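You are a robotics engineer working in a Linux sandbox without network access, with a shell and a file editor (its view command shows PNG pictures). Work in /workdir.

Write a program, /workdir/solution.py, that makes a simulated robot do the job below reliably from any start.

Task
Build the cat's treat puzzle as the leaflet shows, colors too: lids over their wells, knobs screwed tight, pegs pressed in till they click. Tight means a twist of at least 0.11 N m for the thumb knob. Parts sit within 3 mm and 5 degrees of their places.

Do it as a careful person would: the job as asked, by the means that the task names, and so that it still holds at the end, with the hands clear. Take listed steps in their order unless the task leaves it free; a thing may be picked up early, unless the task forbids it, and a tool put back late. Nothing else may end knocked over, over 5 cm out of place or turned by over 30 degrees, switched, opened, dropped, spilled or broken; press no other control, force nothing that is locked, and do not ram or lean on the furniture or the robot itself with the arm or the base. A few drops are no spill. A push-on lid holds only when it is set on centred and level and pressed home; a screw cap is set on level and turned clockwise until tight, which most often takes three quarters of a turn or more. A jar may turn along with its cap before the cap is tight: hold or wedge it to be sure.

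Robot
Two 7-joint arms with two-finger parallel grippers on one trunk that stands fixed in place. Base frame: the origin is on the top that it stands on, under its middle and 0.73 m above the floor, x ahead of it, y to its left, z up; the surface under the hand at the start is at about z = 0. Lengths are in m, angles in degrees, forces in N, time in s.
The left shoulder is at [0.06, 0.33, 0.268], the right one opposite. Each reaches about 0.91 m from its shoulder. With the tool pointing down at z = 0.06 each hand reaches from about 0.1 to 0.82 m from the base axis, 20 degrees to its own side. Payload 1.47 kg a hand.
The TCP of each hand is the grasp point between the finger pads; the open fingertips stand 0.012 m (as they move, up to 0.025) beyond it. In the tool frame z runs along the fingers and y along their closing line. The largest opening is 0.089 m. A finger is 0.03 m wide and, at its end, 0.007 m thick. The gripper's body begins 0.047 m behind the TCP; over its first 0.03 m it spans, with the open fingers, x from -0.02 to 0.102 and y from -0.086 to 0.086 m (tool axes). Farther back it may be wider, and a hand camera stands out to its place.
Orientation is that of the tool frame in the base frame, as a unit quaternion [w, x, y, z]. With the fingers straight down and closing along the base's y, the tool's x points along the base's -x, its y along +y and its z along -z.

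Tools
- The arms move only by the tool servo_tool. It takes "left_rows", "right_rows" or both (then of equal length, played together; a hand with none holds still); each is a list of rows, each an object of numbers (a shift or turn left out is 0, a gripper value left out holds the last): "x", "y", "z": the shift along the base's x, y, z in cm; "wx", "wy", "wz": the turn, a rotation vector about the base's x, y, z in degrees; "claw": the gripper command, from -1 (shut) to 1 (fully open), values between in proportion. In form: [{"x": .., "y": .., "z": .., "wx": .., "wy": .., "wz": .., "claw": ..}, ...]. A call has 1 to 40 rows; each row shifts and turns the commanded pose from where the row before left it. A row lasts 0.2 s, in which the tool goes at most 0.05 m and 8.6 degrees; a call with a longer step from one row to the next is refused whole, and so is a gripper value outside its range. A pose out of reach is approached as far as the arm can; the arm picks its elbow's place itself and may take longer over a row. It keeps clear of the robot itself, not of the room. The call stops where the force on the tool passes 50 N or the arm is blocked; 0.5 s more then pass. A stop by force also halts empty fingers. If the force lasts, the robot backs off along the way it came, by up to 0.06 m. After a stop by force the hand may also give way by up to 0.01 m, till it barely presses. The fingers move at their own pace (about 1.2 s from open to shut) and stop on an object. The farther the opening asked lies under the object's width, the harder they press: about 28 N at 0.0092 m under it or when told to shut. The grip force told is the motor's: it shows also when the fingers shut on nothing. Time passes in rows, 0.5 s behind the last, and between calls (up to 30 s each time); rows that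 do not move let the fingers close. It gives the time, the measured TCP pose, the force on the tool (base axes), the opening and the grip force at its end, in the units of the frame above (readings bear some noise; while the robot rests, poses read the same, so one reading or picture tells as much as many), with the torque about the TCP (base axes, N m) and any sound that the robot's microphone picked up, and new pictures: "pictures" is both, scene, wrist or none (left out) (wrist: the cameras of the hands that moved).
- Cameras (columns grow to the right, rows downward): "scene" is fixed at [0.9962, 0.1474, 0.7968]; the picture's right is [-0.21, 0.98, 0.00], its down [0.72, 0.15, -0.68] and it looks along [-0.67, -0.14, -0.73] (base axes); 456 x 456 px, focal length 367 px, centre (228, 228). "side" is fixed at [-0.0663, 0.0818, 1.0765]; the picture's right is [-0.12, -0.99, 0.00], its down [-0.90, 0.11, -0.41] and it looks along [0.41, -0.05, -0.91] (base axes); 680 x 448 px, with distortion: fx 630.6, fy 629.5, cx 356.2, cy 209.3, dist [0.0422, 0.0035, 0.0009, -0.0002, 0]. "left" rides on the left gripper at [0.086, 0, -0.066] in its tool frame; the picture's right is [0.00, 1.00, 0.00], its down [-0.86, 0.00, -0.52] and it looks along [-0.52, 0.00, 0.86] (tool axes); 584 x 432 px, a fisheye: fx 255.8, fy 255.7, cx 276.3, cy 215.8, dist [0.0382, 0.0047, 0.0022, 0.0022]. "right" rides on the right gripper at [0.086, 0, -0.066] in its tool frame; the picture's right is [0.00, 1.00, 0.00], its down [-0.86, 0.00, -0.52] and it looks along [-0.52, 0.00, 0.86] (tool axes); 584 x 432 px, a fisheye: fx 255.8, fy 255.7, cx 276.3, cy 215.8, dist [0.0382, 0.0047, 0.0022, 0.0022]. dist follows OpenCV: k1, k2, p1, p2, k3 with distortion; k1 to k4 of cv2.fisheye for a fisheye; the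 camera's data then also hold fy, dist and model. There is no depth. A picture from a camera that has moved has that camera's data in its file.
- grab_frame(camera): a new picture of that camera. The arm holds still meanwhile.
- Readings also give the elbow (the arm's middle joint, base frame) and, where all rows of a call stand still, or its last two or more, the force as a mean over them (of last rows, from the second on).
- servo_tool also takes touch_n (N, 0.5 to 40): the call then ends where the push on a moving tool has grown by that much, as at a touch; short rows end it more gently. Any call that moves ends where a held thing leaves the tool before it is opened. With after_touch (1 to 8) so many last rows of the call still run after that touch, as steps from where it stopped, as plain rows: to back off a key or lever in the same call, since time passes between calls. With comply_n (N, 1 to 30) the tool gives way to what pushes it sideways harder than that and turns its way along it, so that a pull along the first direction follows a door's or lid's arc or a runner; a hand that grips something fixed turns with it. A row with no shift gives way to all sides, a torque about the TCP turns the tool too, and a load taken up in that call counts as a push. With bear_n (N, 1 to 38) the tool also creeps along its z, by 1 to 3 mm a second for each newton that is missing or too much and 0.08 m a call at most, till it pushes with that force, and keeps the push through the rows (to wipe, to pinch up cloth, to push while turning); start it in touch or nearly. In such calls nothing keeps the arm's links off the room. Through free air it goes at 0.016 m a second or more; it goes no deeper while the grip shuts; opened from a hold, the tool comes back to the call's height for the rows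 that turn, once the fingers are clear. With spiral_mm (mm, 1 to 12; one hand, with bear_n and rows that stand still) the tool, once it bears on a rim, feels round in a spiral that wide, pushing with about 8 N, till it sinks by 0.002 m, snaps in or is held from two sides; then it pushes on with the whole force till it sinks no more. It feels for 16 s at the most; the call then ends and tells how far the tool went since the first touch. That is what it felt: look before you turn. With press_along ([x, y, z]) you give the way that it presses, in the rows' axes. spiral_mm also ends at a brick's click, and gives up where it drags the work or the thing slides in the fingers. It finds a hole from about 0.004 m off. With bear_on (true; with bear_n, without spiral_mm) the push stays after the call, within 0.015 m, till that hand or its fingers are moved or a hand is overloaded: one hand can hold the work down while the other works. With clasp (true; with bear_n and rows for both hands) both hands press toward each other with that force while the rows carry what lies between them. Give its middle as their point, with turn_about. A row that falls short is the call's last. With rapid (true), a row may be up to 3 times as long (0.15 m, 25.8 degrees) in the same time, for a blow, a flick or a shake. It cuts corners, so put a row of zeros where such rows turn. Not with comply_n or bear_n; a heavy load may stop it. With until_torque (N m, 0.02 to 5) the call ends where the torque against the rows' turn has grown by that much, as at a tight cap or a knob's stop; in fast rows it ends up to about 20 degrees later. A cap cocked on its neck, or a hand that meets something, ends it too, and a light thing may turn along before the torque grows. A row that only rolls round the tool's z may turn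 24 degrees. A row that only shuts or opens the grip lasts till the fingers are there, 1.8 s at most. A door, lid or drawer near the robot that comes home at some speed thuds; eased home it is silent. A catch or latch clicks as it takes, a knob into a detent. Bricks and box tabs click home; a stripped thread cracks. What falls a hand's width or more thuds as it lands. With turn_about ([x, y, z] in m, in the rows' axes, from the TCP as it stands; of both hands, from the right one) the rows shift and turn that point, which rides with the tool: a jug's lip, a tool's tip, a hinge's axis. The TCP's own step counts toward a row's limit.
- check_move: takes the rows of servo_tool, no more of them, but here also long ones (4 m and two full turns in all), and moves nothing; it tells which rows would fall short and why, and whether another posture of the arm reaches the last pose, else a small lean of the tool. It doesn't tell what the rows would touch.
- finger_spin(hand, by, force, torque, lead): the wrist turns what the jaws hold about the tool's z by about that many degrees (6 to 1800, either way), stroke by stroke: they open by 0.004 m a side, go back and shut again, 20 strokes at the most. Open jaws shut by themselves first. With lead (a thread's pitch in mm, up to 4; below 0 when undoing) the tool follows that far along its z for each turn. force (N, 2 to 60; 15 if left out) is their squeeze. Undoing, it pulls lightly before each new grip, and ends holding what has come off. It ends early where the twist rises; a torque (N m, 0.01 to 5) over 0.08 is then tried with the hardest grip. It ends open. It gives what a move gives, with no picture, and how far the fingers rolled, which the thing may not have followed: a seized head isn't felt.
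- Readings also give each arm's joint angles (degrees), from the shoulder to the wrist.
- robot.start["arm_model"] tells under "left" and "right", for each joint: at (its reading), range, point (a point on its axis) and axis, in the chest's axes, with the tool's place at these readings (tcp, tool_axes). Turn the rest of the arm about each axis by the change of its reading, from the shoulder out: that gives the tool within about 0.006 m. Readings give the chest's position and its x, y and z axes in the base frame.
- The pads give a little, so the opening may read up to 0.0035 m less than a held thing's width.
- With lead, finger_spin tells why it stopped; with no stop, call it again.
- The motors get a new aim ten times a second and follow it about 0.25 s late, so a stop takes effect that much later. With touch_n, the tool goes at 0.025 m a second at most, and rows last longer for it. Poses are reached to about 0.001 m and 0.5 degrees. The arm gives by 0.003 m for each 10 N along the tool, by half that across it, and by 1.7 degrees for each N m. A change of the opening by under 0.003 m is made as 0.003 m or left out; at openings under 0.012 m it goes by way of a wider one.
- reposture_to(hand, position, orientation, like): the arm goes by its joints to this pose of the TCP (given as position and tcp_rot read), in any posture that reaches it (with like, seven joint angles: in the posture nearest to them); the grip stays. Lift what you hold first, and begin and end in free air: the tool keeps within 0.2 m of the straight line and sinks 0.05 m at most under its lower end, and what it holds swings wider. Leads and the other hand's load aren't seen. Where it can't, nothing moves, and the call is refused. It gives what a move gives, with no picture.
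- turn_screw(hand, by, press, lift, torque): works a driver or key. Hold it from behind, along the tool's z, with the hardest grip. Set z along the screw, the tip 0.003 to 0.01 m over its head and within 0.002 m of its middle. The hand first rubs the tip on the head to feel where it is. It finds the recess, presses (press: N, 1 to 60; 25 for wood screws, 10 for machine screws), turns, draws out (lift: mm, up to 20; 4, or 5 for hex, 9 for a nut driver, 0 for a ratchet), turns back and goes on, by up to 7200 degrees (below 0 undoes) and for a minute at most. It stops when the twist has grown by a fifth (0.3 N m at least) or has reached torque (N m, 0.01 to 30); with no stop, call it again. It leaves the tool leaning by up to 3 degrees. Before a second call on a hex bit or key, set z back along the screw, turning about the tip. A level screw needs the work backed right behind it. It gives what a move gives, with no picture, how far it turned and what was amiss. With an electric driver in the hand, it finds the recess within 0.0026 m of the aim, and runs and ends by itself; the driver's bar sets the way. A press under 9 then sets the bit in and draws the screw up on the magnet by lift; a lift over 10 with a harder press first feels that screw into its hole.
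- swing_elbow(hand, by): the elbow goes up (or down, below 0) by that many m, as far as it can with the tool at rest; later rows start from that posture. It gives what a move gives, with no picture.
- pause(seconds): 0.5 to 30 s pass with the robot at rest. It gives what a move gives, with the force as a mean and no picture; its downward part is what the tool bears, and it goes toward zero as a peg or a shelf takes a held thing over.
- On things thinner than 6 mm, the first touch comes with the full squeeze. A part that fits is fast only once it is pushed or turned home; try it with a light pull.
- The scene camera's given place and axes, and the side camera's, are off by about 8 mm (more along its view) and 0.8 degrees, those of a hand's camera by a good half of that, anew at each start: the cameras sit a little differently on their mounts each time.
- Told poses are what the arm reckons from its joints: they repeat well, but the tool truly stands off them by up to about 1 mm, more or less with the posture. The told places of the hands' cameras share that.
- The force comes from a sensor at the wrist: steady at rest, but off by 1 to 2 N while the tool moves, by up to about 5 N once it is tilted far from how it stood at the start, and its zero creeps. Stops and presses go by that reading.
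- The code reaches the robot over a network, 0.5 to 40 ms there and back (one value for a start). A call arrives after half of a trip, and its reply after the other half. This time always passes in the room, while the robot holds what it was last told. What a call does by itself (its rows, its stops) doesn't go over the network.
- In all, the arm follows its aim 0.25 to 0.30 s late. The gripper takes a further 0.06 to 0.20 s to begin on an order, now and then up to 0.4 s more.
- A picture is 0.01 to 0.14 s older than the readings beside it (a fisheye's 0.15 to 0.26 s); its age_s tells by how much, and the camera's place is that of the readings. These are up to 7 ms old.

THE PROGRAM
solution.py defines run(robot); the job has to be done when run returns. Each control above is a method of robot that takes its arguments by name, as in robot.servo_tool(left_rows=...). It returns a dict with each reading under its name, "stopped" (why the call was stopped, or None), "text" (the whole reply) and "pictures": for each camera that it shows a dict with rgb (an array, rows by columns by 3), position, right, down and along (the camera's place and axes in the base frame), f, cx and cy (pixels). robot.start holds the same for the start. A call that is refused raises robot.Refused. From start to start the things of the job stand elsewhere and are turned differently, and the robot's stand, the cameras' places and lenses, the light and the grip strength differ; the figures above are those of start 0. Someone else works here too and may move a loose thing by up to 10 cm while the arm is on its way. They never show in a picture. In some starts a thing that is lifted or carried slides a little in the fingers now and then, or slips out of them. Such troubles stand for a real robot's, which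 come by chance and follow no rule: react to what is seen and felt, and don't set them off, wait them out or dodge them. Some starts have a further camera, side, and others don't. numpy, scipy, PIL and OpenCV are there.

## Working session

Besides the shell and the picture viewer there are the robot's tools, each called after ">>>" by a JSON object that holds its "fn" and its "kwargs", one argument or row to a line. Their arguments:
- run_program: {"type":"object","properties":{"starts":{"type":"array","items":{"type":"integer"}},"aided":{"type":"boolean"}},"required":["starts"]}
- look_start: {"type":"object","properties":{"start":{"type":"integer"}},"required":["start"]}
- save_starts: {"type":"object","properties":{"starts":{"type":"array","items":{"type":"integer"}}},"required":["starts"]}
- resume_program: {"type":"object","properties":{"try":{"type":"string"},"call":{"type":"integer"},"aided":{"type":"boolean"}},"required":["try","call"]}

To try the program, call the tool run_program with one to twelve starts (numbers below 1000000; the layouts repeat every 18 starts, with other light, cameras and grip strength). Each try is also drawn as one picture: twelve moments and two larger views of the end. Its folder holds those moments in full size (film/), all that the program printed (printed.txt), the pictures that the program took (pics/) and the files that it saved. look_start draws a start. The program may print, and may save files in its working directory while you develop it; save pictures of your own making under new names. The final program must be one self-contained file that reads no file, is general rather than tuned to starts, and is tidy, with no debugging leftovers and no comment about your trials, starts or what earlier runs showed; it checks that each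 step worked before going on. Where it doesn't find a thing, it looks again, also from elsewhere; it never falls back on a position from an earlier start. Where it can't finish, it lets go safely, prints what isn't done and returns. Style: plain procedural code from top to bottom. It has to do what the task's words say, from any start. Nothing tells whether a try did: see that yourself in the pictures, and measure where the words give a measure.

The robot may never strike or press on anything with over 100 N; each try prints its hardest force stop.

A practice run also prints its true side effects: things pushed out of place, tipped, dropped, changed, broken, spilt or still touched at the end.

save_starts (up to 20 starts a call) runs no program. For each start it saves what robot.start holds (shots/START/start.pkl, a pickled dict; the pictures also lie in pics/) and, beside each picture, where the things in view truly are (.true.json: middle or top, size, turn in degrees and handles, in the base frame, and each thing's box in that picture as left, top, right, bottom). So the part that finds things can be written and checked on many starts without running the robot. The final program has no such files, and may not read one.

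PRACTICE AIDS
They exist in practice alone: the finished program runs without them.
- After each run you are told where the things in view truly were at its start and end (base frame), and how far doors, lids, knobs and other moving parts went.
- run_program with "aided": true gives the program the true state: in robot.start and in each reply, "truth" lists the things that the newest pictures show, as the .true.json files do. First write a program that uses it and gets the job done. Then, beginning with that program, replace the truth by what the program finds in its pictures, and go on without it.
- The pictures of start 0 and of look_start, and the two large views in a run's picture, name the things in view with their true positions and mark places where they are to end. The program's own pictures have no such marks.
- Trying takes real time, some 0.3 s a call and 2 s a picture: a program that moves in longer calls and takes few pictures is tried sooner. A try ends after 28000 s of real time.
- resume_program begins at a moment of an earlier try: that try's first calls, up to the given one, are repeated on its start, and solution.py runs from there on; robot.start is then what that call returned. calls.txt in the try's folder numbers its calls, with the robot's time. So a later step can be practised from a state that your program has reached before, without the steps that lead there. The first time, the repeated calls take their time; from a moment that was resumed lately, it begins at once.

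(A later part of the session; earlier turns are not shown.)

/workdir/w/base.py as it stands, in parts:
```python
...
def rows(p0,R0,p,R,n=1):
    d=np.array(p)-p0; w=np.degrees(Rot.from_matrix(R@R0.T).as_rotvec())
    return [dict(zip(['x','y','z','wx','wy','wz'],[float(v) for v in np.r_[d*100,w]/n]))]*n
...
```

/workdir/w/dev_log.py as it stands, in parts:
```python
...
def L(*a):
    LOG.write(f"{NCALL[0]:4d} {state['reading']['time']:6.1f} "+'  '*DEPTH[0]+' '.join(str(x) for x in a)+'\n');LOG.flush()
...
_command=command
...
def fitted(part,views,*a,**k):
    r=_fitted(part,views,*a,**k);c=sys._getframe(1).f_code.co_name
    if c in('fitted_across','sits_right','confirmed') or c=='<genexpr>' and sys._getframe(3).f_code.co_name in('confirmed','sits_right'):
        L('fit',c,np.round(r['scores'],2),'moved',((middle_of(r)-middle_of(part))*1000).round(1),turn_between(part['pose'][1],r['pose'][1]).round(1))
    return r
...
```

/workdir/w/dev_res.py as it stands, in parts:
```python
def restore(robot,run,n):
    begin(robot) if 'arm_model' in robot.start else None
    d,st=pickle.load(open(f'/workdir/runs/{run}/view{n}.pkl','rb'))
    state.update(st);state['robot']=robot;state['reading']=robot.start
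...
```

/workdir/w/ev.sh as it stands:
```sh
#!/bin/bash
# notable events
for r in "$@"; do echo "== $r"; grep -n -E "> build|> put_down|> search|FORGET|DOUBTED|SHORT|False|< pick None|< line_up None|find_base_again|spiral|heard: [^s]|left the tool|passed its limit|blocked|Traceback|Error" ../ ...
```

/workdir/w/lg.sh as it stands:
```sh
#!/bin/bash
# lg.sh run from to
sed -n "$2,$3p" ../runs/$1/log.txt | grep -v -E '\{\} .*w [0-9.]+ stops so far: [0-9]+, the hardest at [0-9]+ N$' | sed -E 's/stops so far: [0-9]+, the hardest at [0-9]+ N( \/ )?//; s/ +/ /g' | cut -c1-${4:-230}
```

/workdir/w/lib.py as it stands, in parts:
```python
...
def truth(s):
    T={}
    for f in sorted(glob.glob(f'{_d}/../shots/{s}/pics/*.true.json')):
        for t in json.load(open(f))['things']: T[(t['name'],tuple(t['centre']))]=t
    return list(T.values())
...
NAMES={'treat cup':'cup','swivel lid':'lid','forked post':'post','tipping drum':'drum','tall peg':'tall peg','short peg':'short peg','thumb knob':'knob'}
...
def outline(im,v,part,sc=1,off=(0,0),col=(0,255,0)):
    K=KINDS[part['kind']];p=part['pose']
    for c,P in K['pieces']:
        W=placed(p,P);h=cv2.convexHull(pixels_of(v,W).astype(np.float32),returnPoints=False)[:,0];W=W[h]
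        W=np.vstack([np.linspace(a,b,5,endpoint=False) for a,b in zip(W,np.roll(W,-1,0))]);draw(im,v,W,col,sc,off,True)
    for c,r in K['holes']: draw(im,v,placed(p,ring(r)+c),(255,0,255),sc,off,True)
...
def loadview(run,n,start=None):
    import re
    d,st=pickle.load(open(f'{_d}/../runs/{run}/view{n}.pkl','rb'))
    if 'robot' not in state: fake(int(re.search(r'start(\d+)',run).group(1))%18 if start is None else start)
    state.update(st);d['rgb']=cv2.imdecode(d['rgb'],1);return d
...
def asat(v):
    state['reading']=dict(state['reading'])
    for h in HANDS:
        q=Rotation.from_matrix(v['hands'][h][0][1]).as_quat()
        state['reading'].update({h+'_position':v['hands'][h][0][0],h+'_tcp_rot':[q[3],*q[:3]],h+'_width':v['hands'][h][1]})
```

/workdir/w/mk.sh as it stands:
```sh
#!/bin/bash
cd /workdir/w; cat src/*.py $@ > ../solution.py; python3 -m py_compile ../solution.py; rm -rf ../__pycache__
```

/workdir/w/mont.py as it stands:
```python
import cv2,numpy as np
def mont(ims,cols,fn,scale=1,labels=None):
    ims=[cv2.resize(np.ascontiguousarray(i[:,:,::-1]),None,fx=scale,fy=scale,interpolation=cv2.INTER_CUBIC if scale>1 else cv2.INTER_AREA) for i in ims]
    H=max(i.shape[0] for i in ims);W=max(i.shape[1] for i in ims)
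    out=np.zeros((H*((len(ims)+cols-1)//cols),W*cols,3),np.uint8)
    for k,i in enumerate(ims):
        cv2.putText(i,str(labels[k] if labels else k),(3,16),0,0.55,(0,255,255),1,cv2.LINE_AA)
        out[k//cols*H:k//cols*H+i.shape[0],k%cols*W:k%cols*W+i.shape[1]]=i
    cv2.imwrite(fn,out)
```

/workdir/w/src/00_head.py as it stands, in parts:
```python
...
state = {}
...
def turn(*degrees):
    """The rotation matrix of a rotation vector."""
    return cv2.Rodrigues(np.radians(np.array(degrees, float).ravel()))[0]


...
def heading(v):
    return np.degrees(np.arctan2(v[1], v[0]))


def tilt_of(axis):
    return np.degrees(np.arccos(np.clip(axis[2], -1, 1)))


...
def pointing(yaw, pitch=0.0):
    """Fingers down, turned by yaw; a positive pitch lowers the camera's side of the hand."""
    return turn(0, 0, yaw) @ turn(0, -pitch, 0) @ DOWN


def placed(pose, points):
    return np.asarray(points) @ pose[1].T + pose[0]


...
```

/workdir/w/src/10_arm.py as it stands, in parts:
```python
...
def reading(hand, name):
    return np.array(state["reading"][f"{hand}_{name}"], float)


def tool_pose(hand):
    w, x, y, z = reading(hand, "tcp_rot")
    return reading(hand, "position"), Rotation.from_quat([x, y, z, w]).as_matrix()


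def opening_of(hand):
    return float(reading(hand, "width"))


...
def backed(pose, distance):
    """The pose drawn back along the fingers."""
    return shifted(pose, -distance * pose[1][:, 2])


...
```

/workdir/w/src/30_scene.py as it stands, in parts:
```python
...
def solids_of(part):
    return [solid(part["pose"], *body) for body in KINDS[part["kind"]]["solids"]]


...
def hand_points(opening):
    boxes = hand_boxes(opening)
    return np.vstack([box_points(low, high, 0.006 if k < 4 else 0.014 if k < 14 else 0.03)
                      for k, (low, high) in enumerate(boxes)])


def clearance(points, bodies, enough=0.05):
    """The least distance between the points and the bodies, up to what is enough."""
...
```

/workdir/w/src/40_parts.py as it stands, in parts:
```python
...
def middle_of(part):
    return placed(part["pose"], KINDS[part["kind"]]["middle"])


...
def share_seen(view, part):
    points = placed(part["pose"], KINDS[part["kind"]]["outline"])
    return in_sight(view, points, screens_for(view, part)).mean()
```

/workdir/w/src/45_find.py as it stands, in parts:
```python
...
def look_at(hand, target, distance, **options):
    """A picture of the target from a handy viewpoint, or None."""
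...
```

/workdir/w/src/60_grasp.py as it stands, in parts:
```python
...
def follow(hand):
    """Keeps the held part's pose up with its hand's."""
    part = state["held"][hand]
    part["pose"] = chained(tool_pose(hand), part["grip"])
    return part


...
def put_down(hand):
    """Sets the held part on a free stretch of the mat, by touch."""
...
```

View /workdir/w/v.png

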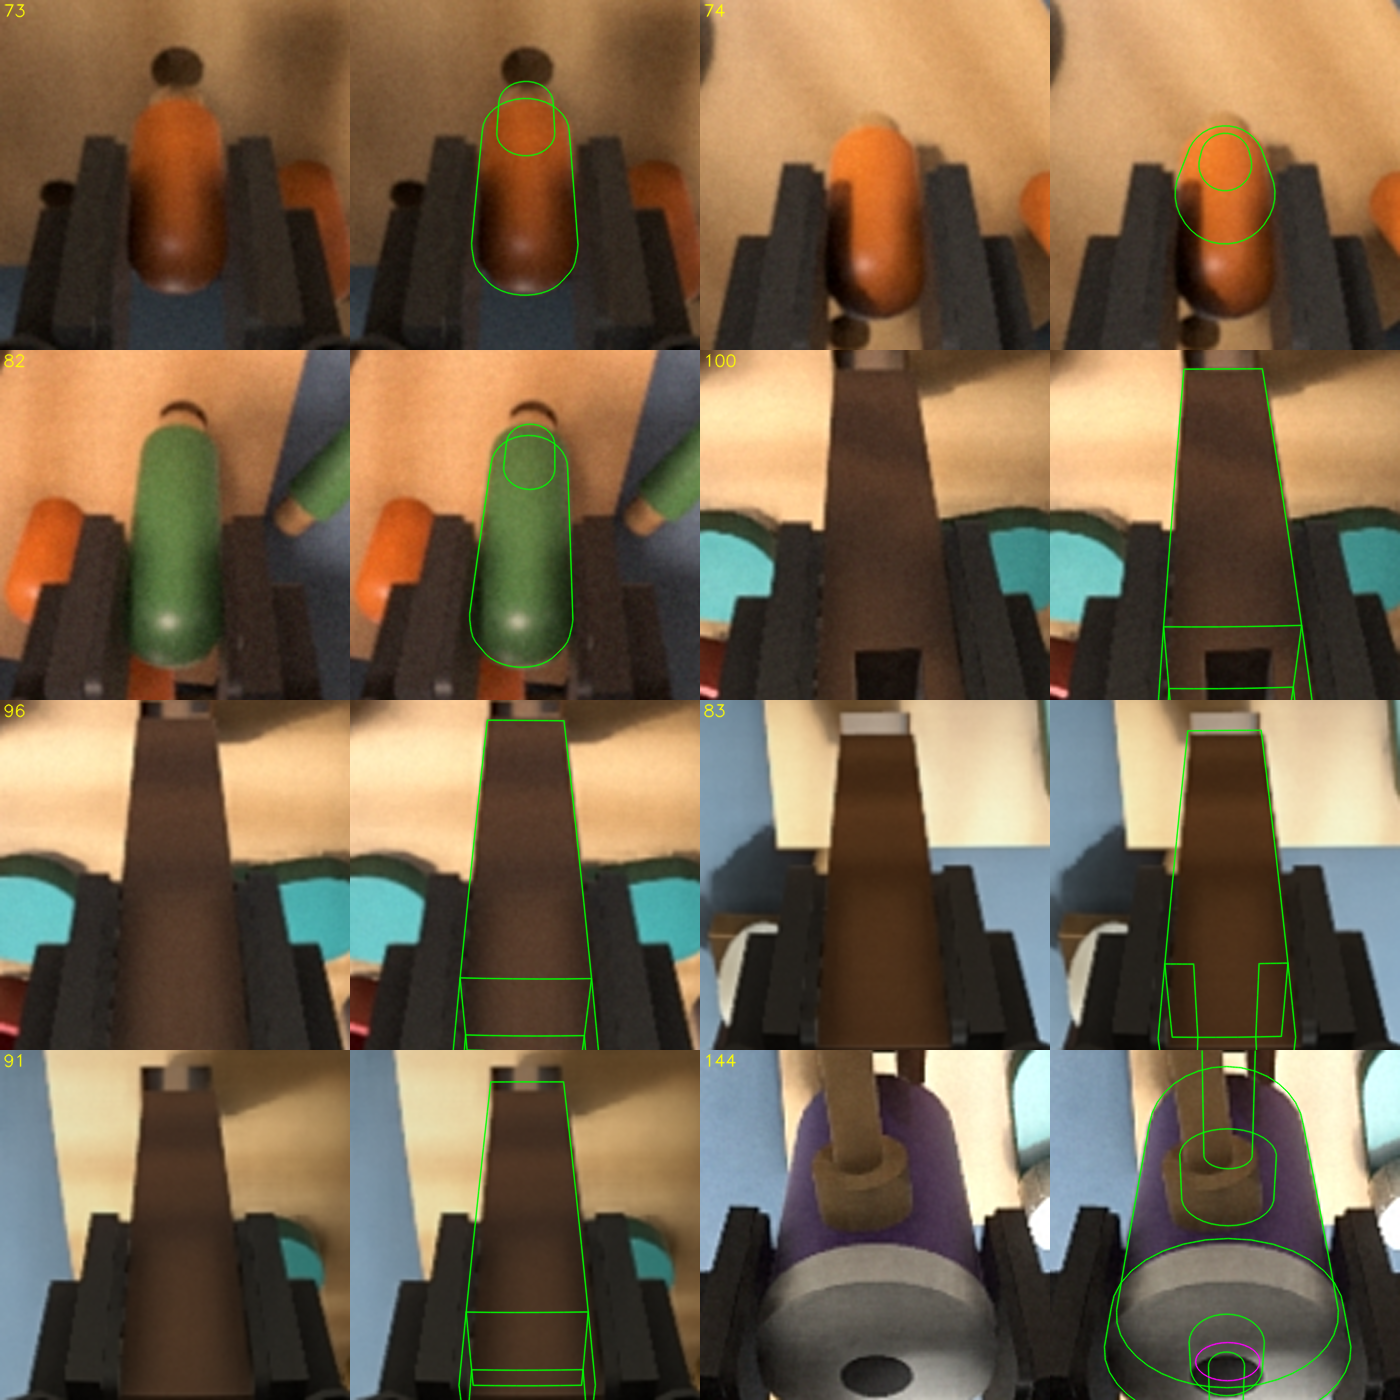

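```bash
cd /workdir/w; cat > t42.py <<'E'
from lib import *
import sys
for run in sys.argv[1:]:
    n=0;out=[]
    while os.path.exists(f'../runs/{run}/view{n}.pkl'):
        v=loadview(run,n);asat(v)
        for h in list(state['held']):
            if h!=v['hand']: continue
            p=follow(h);T=v['truth'] or []
            c=[t for t in T if NAMES.get(t['name'])==p['kind']]
            if not c: continue
            t=min(c,key=lambda t:np.linalg.norm(middle_of(p)-t['centre']))
            R=v['hands'][h][0][1]
            d=R.T@(np.array(t['centre'])-middle_of(p))*1000
            dt=t.get('tilt',0)-tilt_of(p['pose'][1][:,2])
            out.append(f"{n}{h[0]}:{p['kind'][:4]} {d[0]:.1f},{d[1]:.1f},{d[2]:.1f}"+(f" {dt:.0f}d" if abs(dt)>1.5 else ''))
        n+=1
    print(run,' | '.join(out))
E
python3 t42.py 013_start1 013_start2 013_start4 013_start5 013_start6 013_start8 013_start10 013_start12; python3 - <<'E'
import sys;sys.path.insert(0,'/workdir/w')
from lib import *
for s in (1,6): print([(t['name'],t['centre'],t.get('tilt')) for t in truth(s) if t['name'] in('forked post','tipping drum')])
print(truth(1)[0])
E
```

```text
013_start1 22r:lid 0.3,0.3,0.1 | 28r:lid -0.3,1.0,0.3 | 33r:lid 0.2,1.0,-0.1 | 40r:knob -0.4,0.3,0.3 | 47r:knob 0.5,-0.6,0.3 | 54l:cup -0.6,0.4,-0.3 | 61l:cup -0.4,-0.0,0.7 | 66l:cup -0.5,-0.3,-0.3 | 71r:shor 0.7,-0.6,-0.8 | 73l:shor -1.5,-0.5,0.1 | 77r:shor 0.5,-0.5,-1.0 | 79l:shor -1.5,0.2,0.4 | 83r:tall 0.4,-0.5,0.7 | 85l:tall -1.2,-0.0,-0.1 | 91r:tall 0.8,-0.6,-0.6 | 93l:tall -0.1,0.2,1.0 | 97l:post 0.3,0.3,0.0 | 102l:post -1.0,0.7,0.6 | 107l:drum 0.1,-0.0,-0.6
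013_start2 22r:lid 0.8,0.1,0.8 | 27r:lid 2.0,1.0,-0.3 | 33r:knob -0.7,0.0,0.9 4d | 40r:knob -0.3,0.3,0.7 | 45r:cup 0.0,-0.2,1.9 | 50l:cup 0.5,0.4,0.6 | 55l:cup 0.6,-0.8,0.4 | 63r:shor -0.5,-0.7,0.3 | 68r:shor 0.9,0.6,0.3 | 70l:shor 0.5,-0.3,-1.1 | 74r:shor 0.0,1.0,1.6 | 76l:shor 1.3,0.2,-0.8 | 80r:tall -1.2,-1.1,1.4 | 82l:tall 2.7,-0.2,-0.8 4d | 92l:tall 0.6,0.5,-0.5 | 94r:tall 0.4,0.2,1.3 | 98r:tall -0.2,-0.4,-0.1 | 100l:tall 0.2,-0.2,-0.1 | 104l:post 0.6,0.1,0.5 | 109l:post 0.1,0.4,0.6 | 114l:drum 0.2,0.3,-0.6
013_start4 22r:lid 0.5,-0.0,-0.7 | 30r:lid 0.1,-0.4,-0.8 2d | 37r:knob 1.0,0.3,-0.2 | 44r:knob 0.4,0.1,-1.6 | 49l:cup -0.8,-0.4,1.4 2d | 56r:cup -0.2,0.1,0.4 2d | 61l:cup -1.1,0.4,0.9 2d | 66r:shor 1.0,0.5,-1.0 | 68l:shor -0.2,0.3,-0.7 | 74r:shor -0.4,-0.1,1.3 | 76l:shor -0.2,0.8,-0.8 | 80r:tall 0.5,0.0,-0.6 | 82l:tall 0.4,0.4,-0.9 | 88r:tall 9.3,0.1,-2.0 111d | 90r:tall 9.5,-0.0,-1.8 130d | 92l:tall 0.2,0.2,-7.7 180d | 107r:tall -0.6,0.1,1.2 179d | 122r:tall -0.2,-0.4,1.2 | 124l:tall 0.7,0.2,-0.6 | 128l:post 0.7,0.2,-1.2 | 133l:post 0.3,-0.8,1.0 | 139l:post 0.9,-0.2,-0.9 | 144l:drum 0.8,-0.3,-2.5 | 145l:drum 0.2,0.1,-2.1
013_start5 22r:lid 0.1,-0.3,-0.3 | 27r:lid -0.9,-0.1,0.2 | 32r:knob 0.7,-0.1,-0.3 | 39r:knob 0.5,0.1,0.2 | 46l:cup 0.2,0.1,0.0 | 51l:cup 0.1,0.3,0.4 | 56l:cup -0.1,0.1,1.0 2d | 61r:shor 0.2,-0.1,0.6 | 63l:shor -0.6,0.3,-1.2 | 69r:shor -0.0,-0.6,0.0 | 71l:shor -0.6,-0.2,-0.3 | 75r:tall -0.4,0.0,1.0 | 77l:tall -0.1,-0.0,-1.1 | 83r:tall 0.2,1.1,-0.6 | 85l:tall -0.1,0.2,-0.2 | 89l:post 0.2,-0.2,-0.6 | 94l:post -0.6,0.3,0.2 | 99l:drum 0.3,-0.1,-1.2
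013_start6 22r:lid -0.1,-1.3,-0.4 | 27r:lid -0.5,-0.5,-0.9 | 34r:knob -0.7,-1.8,0.6 | 41r:knob -0.7,-1.3,-0.3 | 47r:cup 0.8,1.5,-0.4 | 55r:cup 0.2,1.0,-0.1 | 57l:cup 0.8,0.0,-0.0 | 62l:cup 0.1,-0.2,-0.3 | 69r:shor 0.6,0.1,-1.6 | 71l:shor -0.2,0.8,0.2 | 77r:shor -0.7,0.6,-1.3 | 79l:shor -1.5,0.5,-0.5 | 83r:tall -1.1,1.2,0.5 | 85l:tall -0.1,0.4,-0.7 | 89r:tall -0.3,1.2,-0.5 | 91l:tall -0.2,0.9,-0.3 | 95l:post 0.4,-0.4,-0.7 | 100l:post 2.3,-0.1,-4.3 | 106l:post 1.3,-0.3,-1.0 | 111l:drum 0.0,-0.7,-1.1
013_start8 22r:lid -0.9,-0.1,-0.7 | 29r:lid -0.8,-0.2,-0.1 | 34r:knob -1.2,-0.8,1.5 6d | 39r:knob -0.1,-0.6,-0.2 | 46l:cup -0.7,0.9,0.1 | 51l:cup -0.1,0.1,0.7 | 58l:cup -1.0,-0.1,-0.2 | 65r:shor -0.1,-0.6,-0.1 | 67l:shor 0.2,0.6,0.6 | 71r:shor -0.1,0.5,-0.0 -2d | 73l:shor -0.4,-0.0,1.1 | 77r:tall -0.8,-0.9,-0.4 | 79l:tall 0.2,-0.7,0.8 | 83l:post 0.6,0.3,-2.2 | 91l:post -0.3,-0.5,-2.4 | 126l:drum 0.5,-0.3,-0.7 -9d | 128r:drum -0.8,-0.9,0.2 2d | 129r:drum -0.4,-1.7,-0.0 2d | 136r:drum 0.2,-0.6,-1.0 | 138l:drum 0.4,0.2,1.7 | 147l:drum -0.4,0.0,0.1 | 149r:drum -0.7,-0.5,-0.3
013_start10 22r:lid 0.4,-2.0,1.9 | 27r:lid 1.1,-1.4,1.1 | 34r:knob -1.1,1.9,1.9 | 41r:knob 0.1,-0.9,1.1 | 48r:cup -1.9,0.3,1.5 | 55r:cup -1.6,0.6,2.7 | 60r:cup 0.7,0.4,1.9 2d | 65r:shor -1.1,0.8,0.7 | 67l:shor -0.1,-0.2,0.9 | 71r:shor -0.6,-0.3,-0.7 | 73l:shor 0.1,0.0,0.8 | 74l:shor 2.8,-0.8,-10.5 27d | 84r:shor 2.1,-0.1,-1.4 | 86l:shor -0.5,-0.4,2.1 | 90l:tall -0.1,0.1,1.0 | 92r:tall 1.1,-0.7,1.3 | 95r:tall 1.1,0.3,0.5 | 101r:tall -0.8,0.5,-0.6 | 103l:tall 0.3,0.3,1.1 | 107l:post -0.0,1.0,0.1 | 112l:post 0.1,-0.4,0.9 | 117l:drum -0.0,-0.1,-0.1
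013_start12 22r:lid 0.6,-0.3,-0.4 | 27r:lid 0.4,0.6,-0.4 2d | 32r:knob -0.4,0.4,-0.2 | 39r:knob 0.6,-0.1,0.2 | 46l:cup 0.3,-0.3,0.2 | 53l:cup 0.3,0.5,-0.3 | 60l:cup -0.2,0.1,-0.5 | 65r:shor 0.3,0.5,-0.4 | 67l:shor -0.6,-0.3,-0.5 | 71r:shor 0.1,-0.4,-1.0 | 73l:shor -1.4,-0.2,-0.3 | 77r:tall 0.3,0.2,-1.1 | 79l:tall -0.3,0.5,0.5 | 85r:tall -0.6,0.3,-1.2 | 87l:tall -0.8,0.2,-0.1 | 91l:post -0.2,0.4,-0.2 | 96l:post 1.2,-0.1,-1.9 | 101l:drum 0.0,-0.2,-2.1
[('forked post', [0.425, 0.3, 0.059], 0), ('forked post', [0.425, 0.23, 0.059], 0), ('tipping drum', [0.346, 0.368, 0.045], 0)]
[('forked post', [0.475, 0.35, 0.059], 0), ('forked post', [0.475, 0.28, 0.059], 0), ('tipping drum', [0.393, 0.32, 0.045], 0)]
{'name': 'treat cup', 'centre': [0.142, 0.159, 0.028], 'size': [0.042, 0.042, 0.038], 'yaw': 174.0, 'tilt': 0, 'foot_top_z': [0.009, 0.047], 'box': [273, 254, 295, 278]}
```

```bash
cd /workdir/w; ls ../runs/013_start8 | grep -v "^view"; ./ev.sh 013_start8 | cut -c1-135 | head -70; grep -n FOUND ../runs/013_start8/log.txt | cut -c1-120
```

```text
calls.txt
film
film.png
log.txt
pics
printed.txt
solution.py
== 013_start8
   26: 42 66.0 travel SHORT right [[0.405 0.1568 0.1767] tilt20.0 yaw-110.3] [[0.4032 0.1538 0.2506] tilt19.8 yaw-111.6] [ 60.2 55.9 -1
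111: 86 141.1 > build (<step lid teal [ 0.002 -0.015 0. ]>)
   128: 98 162.1 > put_down (right)
187: 128 211.4 > build (<step knob white [0.002 0.122 0.013]
   239: 150 261.1  right {'bear_n': 10, 'spiral_mm': 4} [0.3639 0.1667 0.0844] F [6.9 9.3 4.1] w 0.0281 the right tool went since the f
319: 187 634.9 > build (<step cup red [-0.062 0.1 -0.014]>)
   336: 198 662.6 > put_down (left)
   345: 205 674.6 DOUBTED <white drum [0.3862 0.3305 0.0441] tilt0.5 yaw109.8>
   351: 208 680.2 FORGET <white drum [0.3862 0.3305 0.0441] tilt0.5 yaw109.8>
456: 254 754.6 > build (<step cup blue [-0.062 -0.06 -0.014]
   473: 266 781.1 > put_down (left)
532: 294 828.3 > build (<step short peg orange [ 0.072 -0.12
   539: 298 837.7 FORGET <green tall peg [ 0.5541 -0.2292 0.0156] tilt104.4 yaw57.5>
   552: 307 853.9 > put_down (right)
835: 458 1125.5 > build (<step tall peg green [ 0.005 -0.12 
   838: 458 1125.5 < build False  
839: 458 1125.5 > build (<step post brown [ 0.068 0.112 -0.0
   847: 461 1133.7 DOUBTED <white drum [0.45 0.2608 0.038 ] tilt83.1 yaw67.2>
   906: 487 1177.4 < sits_right False  
   907: 487 1177.4 < set_in False  
   927: 501 1198.2 < pick None  
   935: 504 1202.1 FORGET <brown post [0.4746 0.2787 0.0586] tilt1.0 yaw87.7>
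991: 524 1235.0 > build (<step post brown [ 0.068 0.032 -0.0
   998: 527 1239.5 DOUBTED <white drum [0.45 0.2608 0.038 ] tilt83.1 yaw67.2>
   999: 527 1239.5 FORGET <brown post [0.4741 0.4032 0.0196] tilt91.1 yaw-98.3>
   1000: 527 1239.5 DOUBTED <white drum [0.45 0.2608 0.038 ] tilt83.1 yaw67.2>
   1002: 527 1239.5 confirmed False <brown post [0.4741 0.4032 0.0196] tilt91.1 yaw-98.3>
   1003: 527 1239.5 < pick None  
   1004: 527 1239.5 > search ()
   1007: 532 1247.6 FORGET <white drum [0.45 0.2608 0.038 ] tilt83.1 yaw67.2>
   1016: 535 1253.9 DOUBTED <white drum [0.4409 0.2513 0.0305] tilt89.6 yaw20.5>
   1024: 538 1260.2 DOUBTED <white drum [0.4409 0.2513 0.0305] tilt89.6 yaw20.5>
   1025: 538 1260.2 FORGET <brown post [0.4868 0.276 0.0591] tilt0.1 yaw122.0>
   1026: 538 1260.2 DOUBTED <white drum [0.4409 0.2513 0.0305] tilt89.6 yaw20.5>
   1028: 538 1260.2 confirmed False <brown post [0.4868 0.276 0.0591] tilt0.1 yaw122.0>
   1029: 538 1260.2 < pick None  
   1030: 538 1260.2 > search ()
   1033: 543 1272.2 DOUBTED <white drum [0.4409 0.2513 0.0305] tilt89.6 yaw20.5>
   1036: 546 1277.8 DOUBTED <white drum [0.4409 0.2513 0.0305] tilt89.6 yaw20.5>
   1039: 549 1284.2 DOUBTED <white drum [0.4409 0.2513 0.0305] tilt89.6 yaw20.5>
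   1042: 552 1293.0 DOUBTED <white drum [0.4409 0.2513 0.0305] tilt89.6 yaw20.5>
   1045: 555 1300.8 DOUBTED <white drum [0.4409 0.2513 0.0305] tilt89.6 yaw20.5>
   1047: 558 1307.0 DOUBTED <white drum [0.4409 0.2513 0.0305] tilt89.6 yaw20.5>
   1050: 561 1313.1 DOUBTED <white drum [0.4409 0.2513 0.0305] tilt89.6 yaw20.5>
   1052: 564 1319.0 DOUBTED <white drum [0.4409 0.2513 0.0305] tilt89.6 yaw20.5>
   1054: 568 1327.2 DOUBTED <white drum [0.4409 0.2513 0.0305] tilt89.6 yaw20.5>
   1056: 571 1331.8 DOUBTED <white drum [0.4409 0.2513 0.0305] tilt89.6 yaw20.5>
   1058: 574 1337.0 DOUBTED <white drum [0.4409 0.2513 0.0305] tilt89.6 yaw20.5>
   1060: 577 1342.2 DOUBTED <white drum [0.4409 0.2513 0.0305] tilt89.6 yaw20.5>
   1068: 581 1350.6 DOUBTED <white drum [0.4409 0.2513 0.0305] tilt89.6 yaw20.5>
   1075: 584 1355.6 DOUBTED <white drum [0.4409 0.2513 0.0305] tilt89.6 yaw20.5>
   1080: 591 1373.2 < close_on False  
   1081: 591 1373.2 < pick None  
   1082: 591 1373.2 > search ()
   1084: 596 1379.4 FORGET <white drum [0.4409 0.2513 0.0305] tilt89.6 yaw20.5>
   1103: 609 1404.4 < close_on False  
   1104: 609 1404.4 < pick None  
   1111: 612 1408.3 FORGET <white drum [0.4492 0.248 0.0328] tilt90.1 yaw-128.2>
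   1119: 615 1413.3 DOUBTED <white drum [0.4498 0.2484 0.0363] tilt88.9 yaw72.8>
   1124: 619 1421.9 < close_on False  
   1125: 619 1421.9 < pick None  
   1126: 619 1421.9 > search ()
   1128: 624 1428.2 FORGET <white drum [0.4498 0.2484 0.0363] tilt88.9 yaw72.8>
   1147: 636 1447.5 < close_on False  
   1148: 636 1447.5 < pick None  
   1165: 648 1465.5 < close_on False  
   1166: 648 1465.5 < pick None  
   1183: 661 1489.2 < close_on False  
   1184: 661 1489.2 < pick None  
35:  60   88.9   FOUND <teal lid [ 0.3859 -0.2879  0.0152] tilt2.3 yaw-18.3> 0.7
36:  60   88.9   FOUND <teal lid [ 0.5509 -0.1947  0.0136] tilt12.4 yaw178.6> 0.68
37:  60   88.9   FOUND <white knob [ 0.3046 -0.3207  0.0205] tilt0.9 yaw6.7> 0.7
38:  60   88.9   FOUND <white knob [ 0.1957 -0.0547  0.0186] tilt2.6 yaw3.1> 0.68
39:  60   88.9   FOUND <red cup [0.26   0.2459 0.0272] tilt0.6 yaw29.6> 0.65
40:  60   88.9   FOUND <yellow cup [0.3016 0.3157 0.0286] tilt1.5 yaw27.0> 0.5
41:  60   88.9   FOUND <blue cup [0.2075 0.4166 0.027 ] tilt0.9 yaw3.6> 0.63
42:  60   88.9   FOUND <orange short peg [ 0.4347 -0.212   0.0188] tilt90.9 yaw-12.5> 0.7
43:  60   88.9   FOUND <orange short peg [ 0.3453 -0.3676  0.0123] tilt72.3 yaw177.8> 0.55
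44:  60   88.9   FOUND <green tall peg [ 0.5541 -0.2292  0.0156] tilt104.4 yaw57.5> 0.72
45:  60   88.9   FOUND <green tall peg [ 0.4139 -0.1403  0.0179] tilt89.8 yaw91.2> 0.68
46:  60   88.9   FOUND <brown post [0.4746 0.2787 0.0586] tilt1.0 yaw87.7> 0.54
47:  60   88.9   FOUND <brown post [0.475  0.3486 0.0586] tilt0.7 yaw88.1> 0.51
48:  60   88.9   FOUND <white drum [0.3862 0.3305 0.0441] tilt0.5 yaw109.8> 0.67
352: 208  680.2     FOUND <white drum [0.45   0.2608 0.038 ] tilt83.1 yaw67.2> 0.44
540: 298  837.7     FOUND <green tall peg [ 0.5872 -0.181   0.0076] tilt90.1 yaw61.2> 0.4
936: 504 1202.1     FOUND <brown post [0.4741 0.4032 0.0196] tilt91.1 yaw-98.3> 0.42
1001: 527 1239.5     FOUND <brown post [0.4771 0.2786 0.0599] tilt4.7 yaw135.3> 0.47
1008: 532 1247.6     FOUND <white drum [0.4409 0.2513 0.0305] tilt89.6 yaw20.5> 0.4
1027: 538 1260.2     FOUND <brown post [0.4777 0.2789 0.0612] tilt2.7 yaw83.9> 0.34
1085: 596 1379.4     FOUND <white drum [0.4492 0.248  0.0328] tilt90.1 yaw-128.2> 0.38
1112: 612 1408.3     FOUND <white drum [0.4498 0.2484 0.0363] tilt88.9 yaw72.8> 0.37
1129: 624 1428.2     FOUND <white drum [0.4459 0.2469 0.0341] tilt84.7 yaw-118.8> 0.4
1335: 722 1603.8     FOUND <white drum [0.4808 0.0432 0.0368] tilt115.6 yaw-130.3> 0.54
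1470: 783 1716.3     FOUND <white drum [0.4891 0.0941 0.0287] tilt88.5 yaw13.1> 0.62
1594: 834 1815.5     FOUND <white drum [0.5985 0.1545 0.0184] tilt102.7 yaw98.9> 0.34
```

```bash
cd /workdir/w; ./lg.sh 013_start8 338 354 160; cat > t43.py <<'E'
from lib import *
import sys
run=sys.argv[1];kind=sys.argv[2];ims=[];lab=[]
for n in map(int,sys.argv[3].split(',')):
    v=loadview(run,n);asat(v);im=np.ascontiguousarray(cv2.resize(v['rgb'],None,fx=1.15,fy=1.15))
    for p in state['parts']:
        if kind in p['kind']:
            outline(im,v,p,1.15)
            print(n,p['kind'],middle_of(p),'share',share_seen(v,p),'dist',np.linalg.norm(middle_of(p)-v['pose'][0]).round(3),'score',fitted(p,[v],(4,2),(0.002,0.002,0.001,3,3,5))['score'],[(t['centre'],t['yaw'],t['tilt']) for t in v['truth'] if kind in t['name']])
    ims.append(im);lab.append(n)
mont(ims,2,'v.png',1,lab)
E
python3 t43.py 013_start8 drum 44,45
```

```text
 200 667.0 * servo_tool left {'touch_n': 4} [0.3506 0.2538 0.0598] F [-0.8 -0.4 0.4] w 0.0414 stopped in row 6 (left hand): TOUCH
 202 670.1 < put_down None cpu0.4 
 202 670.1 best_grasp left <red cup [0.3436 0.2512 0.0276] tilt0.1 yaw35.8> <build w0.042 c0.09 room10.0 op0.054> [[0.3435 0.2512 0.0554] tilt0.1 yaw5.8]
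 202 670.1 > pick (left,<red cup [0.3436 0.2512 0.0276] tilt0.1 yaw35.8>,<step cup red [-0.062 0.1 -0.014]>,<build w0.042 c0.09 room10.0 op0.054>)
 205 674.6 shoot left 44
 205 674.6 fit <genexpr> [0.57] moved [0.4 0.7 0.2] [ 1.5 -0.1 -4.2]
 205 674.6 fit confirmed [0.55] moved [-0.2 -0.5 0.1] [ 0.1 -0. 1.3]
 205 674.6 DOUBTED <white drum [0.3862 0.3305 0.0441] tilt0.5 yaw109.8>
 205 674.6 confirmed True <red cup [0.3438 0.2514 0.028 ] tilt0.1 yaw32.9>
 205 674.6 best_grasp left <red cup [0.3438 0.2514 0.028 ] tilt0.1 yaw32.9> <build w0.042 c0.05 room10.0 op0.054> [[0.3438 0.2514 0.0558] tilt0.1 yaw77.9]
 208 680.2 shoot left 45
 208 680.2 fit <genexpr> [0.57 0.52] moved [-0.2 -0. 0.3] [ 1.1 -0.3 -0.5]
 208 680.2 fit confirmed [0.55 0.51] moved [ 0. -0.1 0.2] [ 0.1 -0.1 6.7]
 208 680.2 FORGET <white drum [0.3862 0.3305 0.0441] tilt0.5 yaw109.8>
 208 680.2 FOUND <white drum [0.45 0.2608 0.038 ] tilt83.1 yaw67.2> 0.44
 208 680.2 confirmed True <red cup [0.3437 0.2513 0.0281] tilt0.1 yaw39.1>
 208 680.2 best_grasp left <red cup [0.3437 0.2513 0.0281] tilt0.1 yaw39.1> <build w0.042 c0.03 room10.0 op0.054> [[0.3436 0.2513 0.0559] tilt0.1 yaw99.1]
44 drum [0.3862 0.3305 0.0441] share 0.9629629629629629 dist 0.236 score 0.05989915006240322 [([0.448, 0.259, 0.043], -105.0, 62)]
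45 drum [0.3862 0.3305 0.0441] share 0.8333333333333334 dist 0.224 score 0.04944094791096787 [([0.448, 0.259, 0.043], -105.0, 62)]
```

View /workdir/w/v.png

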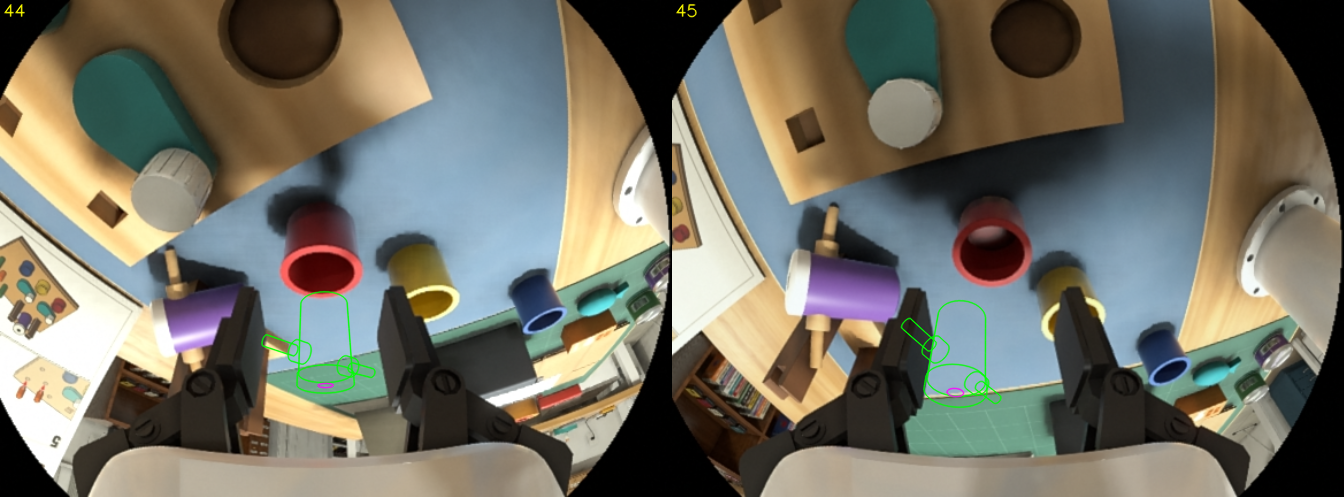

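```bash
cd /workdir/w; ./lg.sh 013_start8 319 339 200;  python3 t43.py 013_start8 drum 42,43; cat ../runs/013_start8/printed.txt | head; sed -n 196,203p ../runs/013_start8/calls.txt | cut -c1-300
```

```text
 187 634.9 > build (<step cup red [-0.062 0.1 -0.014]>)
 187 634.9 best_grasp left <red cup [0.26 0.2459 0.0272] tilt0.6 yaw29.6> <move w0.042 c1.80 room10.0 op0.054> [[0.2623 0.2381 0.0587] tilt20.1 yaw104.4]
 188 642.4 > pick (left,<red cup [0.26 0.2459 0.0272] tilt0.6 yaw29.6>,<step cup red [-0.062 0.1 -0.014]>,<move w0.042 c1.80 room10.0 op0.054>)
 191 646.7 shoot left 42
 191 646.7 fit <genexpr> [0.6] moved [-0.2 -0.8 5.7] [ 1.1 -1.7 -1.6]
 191 646.7 fit confirmed [0.53] moved [0.2 0.6 0.2] [ 0. -0. -0.6]
 191 646.7 confirmed True <red cup [0.2597 0.2451 0.0329] tilt1.5 yaw28.0>
 191 646.7 best_grasp left <red cup [0.2597 0.2451 0.0329] tilt1.5 yaw28.0> <move w0.042 c1.77 room10.0 op0.054> [[0.2663 0.2483 0.0645] tilt18.6 yaw28.2]
 194 653.5 shoot left 43
 194 653.5 fit <genexpr> [0.59 0.62] moved [ 0.1 0.1 -0.2] [-0.8 -0.8 5.8]
 194 653.5 fit confirmed [0.81 0.69] moved [0.1 0.6 0.2] [ 0. -0.1 2. ]
 194 653.5 confirmed True <red cup [0.26 0.2458 0.0281] tilt0.1 yaw35.8>
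 194 653.5 best_grasp left <red cup [0.26 0.2458 0.0281] tilt0.1 yaw35.8> <move w0.042 c1.75 room10.0 op0.054> [[0.2675 0.2487 0.0596] tilt19.9 yaw20.8]
 194 653.5 > close_on (left,<red cup [0.26 0.2458 0.0281] tilt0.1 yaw35.8>,<move w0.042 c1.75 room10.0 op0.054>)
 196 658.9 * servo_tool left {'touch_n': 4} [0.2668 0.2492 0.0605] F [-0.8 -0.6 0.6] w 0.054 
 197 660.8 < close_on True cpu0.0 grip [-10.3456 -0. 50.551 ] axis [ 0.3415 0.0001 -0.9399] x [-0.9073 0.261 -0.3296]
 198 662.6 < pick <move w0.042 c1.75 room10.0 op0.054> cpu2.8 
 198 662.6 > put_down (left)
 199 665.2 travel ODD left [ 80.3 -10.1 -72.4 147.3 0.3 53.1 -149.9] [ 24.6713 -3.0052 -16.1577 147.0691 10.9193 53.8656 -158.4948]
 200 667.0 * servo_tool left {'touch_n': 4} [0.3506 0.2538 0.0598] F [-0.8 -0.4 0.4] w 0.0414 stopped in row 6 (left hand): TOUCH
 202 670.1 < put_down None cpu0.4 
42 drum [0.3862 0.3305 0.0441] share 0.12962962962962962 dist 0.236 score 0.6530248787919222 [([0.386, 0.331, 0.045], -70.0, 0)]
43 drum [0.3862 0.3305 0.0441] share 0.46296296296296297 dist 0.251 score 0.7115445048877714 [([0.386, 0.331, 0.045], -70.0, 0)]
Not done: tall peg
Not done: post
Not done: drum
196 658.9 s servo_tool
197 660.8 s servo_tool
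198 662.6 s servo_tool
199 665.2 s servo_tool
200 667.0 s servo_tool
201 668.4 s servo_tool
202 670.1 s servo_tool
203 673.3 s servo_tool
```

View /workdir/w/v.png

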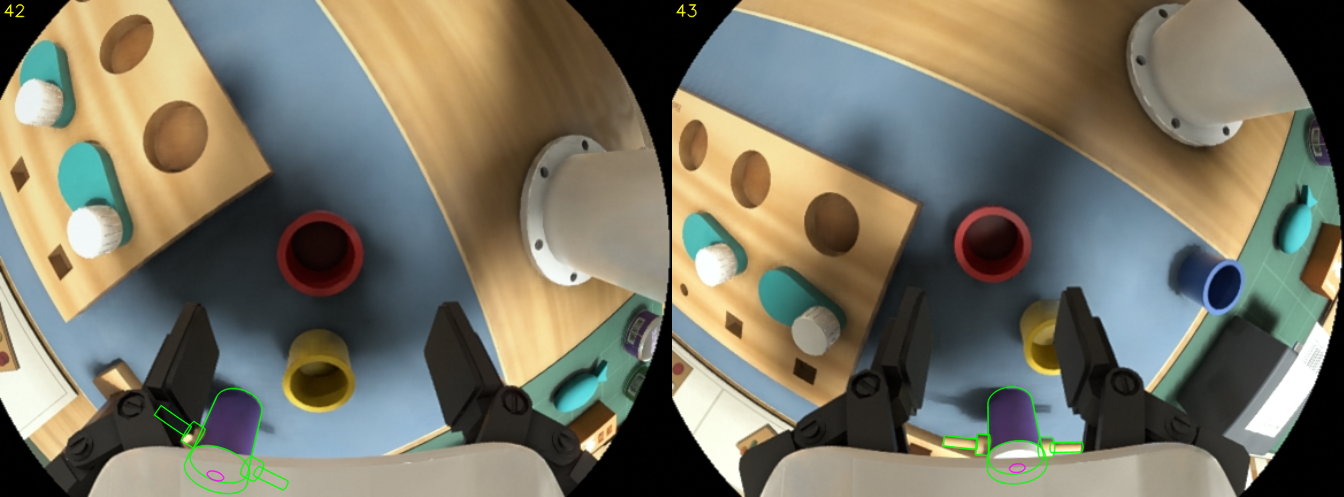

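```bash
cd /workdir/w; cat dev_res.py; cat > t44.py <<'E'
from lib import *
v3=loadview('013_start8',43);drum=[p for p in state['parts'] if p['kind']=='drum'][0]
v=loadview('013_start8',44);asat(v)
t44=v['hands']['left'][0];print('view44 tool',t44[0],heading(-t44[1][:,0]),180-tilt_of(t44[1][:,2]),v['hands']['left'][1])
a=(np.array([0.2668,0.2492,0.0855]),pointing(20.8,-20));b=(np.array([0.3506,0.2538,0.0598]),pointing(20.8,-20))
for nm,p in(('lift',a),('down',b),('back',backed(b,0.06)),('v44',t44)):
    print(nm,clearance(placed(p,hand_points(0.05)),solids_of(drum),0.2))
print(v3['hands']['left'][0])
for n in (42,43,44,45,46):
    v=loadview('013_start8',n);print(n,v['call'],[(t['name'][:6],t['centre'],t.get('tilt')) for t in v['truth'] if t['name'] in('tipping drum','forked post','treat cup')])
E
python3 t44.py; ls ../runs/013_start8/film
```

```text
def restore(robot,run,n):
    begin(robot) if 'arm_model' in robot.start else None
    d,st=pickle.load(open(f'/workdir/runs/{run}/view{n}.pkl','rb'))
    state.update(st);state['robot']=robot;state['reading']=robot.start
def show(r): L(' | '.join(l for l in r['text'].split('\n') if not any(k in l for k in('elbow','joint angles','chest'))), [k for k in r if not k.startswith(('left','right','chest'))])
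view44 tool [0.3333 0.2321 0.103 ] 60.09699016921165 15.12898880918371 0.0498
lift 0.07079641379286954
down 0.013432974625547519
back 0.0245665481807467
v44 0.05946174821778023
(array([0.2833, 0.2568, 0.121 ]), array([[-0.8345, -0.469 , -0.2891],
       [-0.446 ,  0.8832, -0.1454],
       [ 0.3235,  0.0076, -0.9462]]))
42 191 [('treat ', [0.26, 0.246, 0.028], 0), ('treat ', [0.301, 0.316, 0.028], 0), ('treat ', [0.207, 0.416, 0.028], 0), ('forked', [0.475, 0.35, 0.059], 0), ('forked', [0.475, 0.28, 0.059], 0), ('tippin', [0.386, 0.331, 0.045], 0)]
43 194 [('treat ', [0.26, 0.246, 0.028], 0), ('treat ', [0.301, 0.316, 0.028], 0), ('treat ', [0.207, 0.416, 0.028], 0), ('forked', [0.475, 0.35, 0.059], 0), ('forked', [0.475, 0.28, 0.059], 0), ('tippin', [0.386, 0.331, 0.045], 0)]
44 205 [('treat ', [0.344, 0.252, 0.028], 0), ('treat ', [0.301, 0.316, 0.028], 0), ('treat ', [0.207, 0.416, 0.028], 0), ('forked', [0.475, 0.35, 0.059], 0), ('forked', [0.479, 0.282, 0.06], 5), ('tippin', [0.448, 0.259, 0.043], 62)]
45 208 [('treat ', [0.344, 0.252, 0.028], 0), ('treat ', [0.301, 0.316, 0.028], 0), ('treat ', [0.207, 0.416, 0.028], 0), ('forked', [0.475, 0.35, 0.059], 0), ('forked', [0.479, 0.282, 0.06], 5), ('tippin', [0.448, 0.259, 0.043], 62)]
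46 217 [('treat ', [0.299, 0.145, 0.065], 1), ('treat ', [0.301, 0.316, 0.028], 0), ('treat ', [0.207, 0.416, 0.028], 0), ('forked', [0.475, 0.35, 0.059], 0), ('forked', [0.479, 0.281, 0.06], 5), ('tippin', [0.448, 0.259, 0.042], 62)]
00_0s.png
01_36s.png
02_74s.png
03_132s.png
04_190s.png
05_325s.png
06_626s.png
07_859s.png
08_1121s.png
09_1383s.png
10_1617s.png
11_1824s.png
```

```bash
cd /workdir/w; cat > t45.py <<'E'
from lib import *
import sys
# parts whose believed place has no true thing near it (moved, or lost)
for run in sys.argv[1:]:
    n=0;told=set();print('==',run)
    while os.path.exists(f'../runs/{run}/view{n}.pkl'):
        v=loadview(run,n);asat(v);T=v['truth'] or []
        for p in state['parts']:
            if any(p is q for q in state['held'].values()) or share_seen(v,p)<0.5 or np.linalg.norm(middle_of(p)-v['pose'][0])>0.4: continue
            c=[t for t in T if NAMES.get(t['name'])==p['kind']]
            if not c: continue
            t=min(c,key=lambda t:np.linalg.norm(middle_of(p)-t['centre']));d=np.linalg.norm(middle_of(p)-t['centre'])
            key=(p['kind'],tuple(np.round(middle_of(p),2)))
            if d>0.006 and key not in told:
                told.add(key);print(' view',n,'call',v['call'],p['colour'],p['kind'],'seated' if 'seat' in p else '',middle_of(p).round(3),'->',t['centre'],'tilt',t.get('tilt'),f'{d*1000:.0f}mm')
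        n+=1
E
python3 t45.py 013_start1 013_start2 013_start4 013_start5 013_start6 013_start8 013_start10 013_start12 011_start0 011_start1 012_start0 2>&1 | cut -c1-130 | awk '/==/{k=0}{if(k++<9)print}'
```

```text
== 013_start1
 view 23 call 86 teal lid seated [0.317 0.098 0.04 ] -> [0.317, 0.098, 0.048] tilt 10 8mm
== 013_start2
 view 60 call 285 orange short peg  [ 0.359 -0.277  0.019] -> [0.41, -0.294, 0.018] tilt 90 54mm
 view 83 call 466 green tall peg seated [0.437 0.01  0.055] -> [0.44, -0.026, 0.043] tilt 90 38mm
== 013_start4
 view 19 call 64 green tall peg  [ 0.518 -0.209  0.018] -> [0.528, -0.205, 0.018] tilt 90 11mm
 view 29 call 111 teal lid  [ 0.534 -0.362  0.005] -> [0.536, -0.357, 0.014] tilt 14 10mm
 view 86 call 521 green tall peg  [ 0.38  -0.209  0.016] -> [0.384, -0.2, 0.018] tilt 90 10mm
 view 93 call 577 green tall peg seated [ 0.37  -0.07   0.056] -> [0.37, -0.071, 0.066] tilt 179 11mm
 view 108 call 680 green tall peg seated [ 0.37  -0.07   0.055] -> [0.394, -0.058, 0.043] tilt 90 29mm
== 013_start5
== 013_start6
 view 44 call 204 red cup  [0.218 0.038 0.028] -> [0.227, 0.067, 0.028] tilt 0 30mm
 view 52 call 255 yellow cup  [ 0.271 -0.114  0.111] -> [0.27, -0.133, 0.03] tilt 90 83mm
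== 013_start8
 view 44 call 205 white drum  [0.386 0.33  0.044] -> [0.448, 0.259, 0.043] tilt 62 95mm
 view 61 call 298 green tall peg  [ 0.554 -0.229  0.016] -> [0.585, -0.179, 0.009] tilt 90 59mm
 view 91 call 515 brown post  [0.474 0.403 0.02 ] -> [0.479, 0.281, 0.06] tilt 5 129mm
 view 96 call 535 white drum  [0.441 0.251 0.03 ] -> [0.448, 0.259, 0.042] tilt 63 16mm
 view 97 call 538 brown post  [0.487 0.276 0.059] -> [0.479, 0.281, 0.06] tilt 5 9mm
 view 113 call 599 white drum  [0.449 0.248 0.033] -> [0.447, 0.249, 0.042] tilt 65 10mm
 view 116 call 615 white drum  [0.45  0.248 0.036] -> [0.448, 0.247, 0.042] tilt 65 6mm
 view 130 call 710 white drum seated [0.428 0.119 0.095] -> [0.48, 0.044, 0.044] tilt 121 104mm
== 013_start10
 view 75 call 436 orange short peg seated [ 0.354 -0.081  0.048] -> [0.335, -0.101, 0.043] tilt 90 28mm
== 013_start12
== 011_start0
== 011_start1
 view 96 call 527 teal lid seated [0.317 0.001 0.04 ] -> [0.317, 0.001, 0.05] tilt 4 10mm
 view 96 call 527 white knob seated [0.317 0.025 0.057] -> [0.317, 0.027, 0.065] tilt 4 8mm
 view 96 call 527 yellow cup seated [0.253 0.02  0.039] -> [0.254, 0.02, 0.048] tilt 4 9mm
 view 96 call 527 orange short peg seated [ 0.387 -0.12   0.046] -> [0.387, -0.119, 0.066] tilt 4 20mm
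 view 96 call 527 orange short peg seated [ 0.355 -0.08   0.047] -> [0.355, -0.079, 0.063] tilt 5 17mm
 view 96 call 527 green tall peg seated [ 0.387 -0.04   0.055] -> [0.387, -0.038, 0.069] tilt 4 14mm
 view 97 call 543 green tall peg seated [ 0.322 -0.122  0.054] -> [0.324, -0.124, 0.06] tilt 4 7mm
 view 102 call 566 blue cup seated [ 0.255 -0.063  0.039] -> [0.254, -0.063, 0.054] tilt 4 15mm
== 012_start0
```

```bash
cd /workdir/w; cat > dev_r8.py <<'E'
def run(robot):
  try:
    state['robot']=robot;state['reading']=robot.start
    restore(robot,'013_start8',43)
    if 'arm_model' not in robot.start:
        robot.start['arm_model']=pickle.load(open('/workdir/shots/8/start.pkl','rb'))['arm_model']
    cup=[p for p in state['parts'] if p['colour']=='red'][0]
    cup['pose']=(np.array([0.26,0.2458,0.0091]),turn(0,0,35.8))
    ax=np.array([0.3415,0.0001,-0.9399]);x=np.array([-0.9073,0.261,-0.3296])
    cup.update(grip=(np.array([-10.3456,0,50.551])/1000,np.array([x,np.cross(ax,x),ax]).T),width=0.042);state['held']['left']=cup
    def play2(hand,rows,**o):
        for k in range(0,len(rows),2):
            r=_command('servo_tool',**{hand+'_rows':rows[k:k+2]},pictures='scene',**o)
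            d=[t for t in r['truth'] if 'drum' in t['name']]
            t=tool_pose(hand)
            L(t[0],round(heading(-t[1][:,0])),reading(hand,'contact_force'),[(q['centre'],q['tilt']) for q in d],round(clearance(placed(t,hand_points(opening_of(hand))),solids_of([p for p in state['parts'] if p['kind']=='drum'][0]),0.2),3),reading(hand,'joint angles'))
            if r['stopped']: return r['stopped']
    globals()['play']=play2
    put_down('left')
    look_at('left',middle_of(cup),0.169,ignored=[cup],apart_from=backed((np.array([0.3435,0.2512,0.0554]),pointing(5.8)),0.06))
  except Exception: print(traceback.format_exc())
E
./mk.sh dev_log.py dev_res.py dev_r8.py
```

```text
(no output)
```

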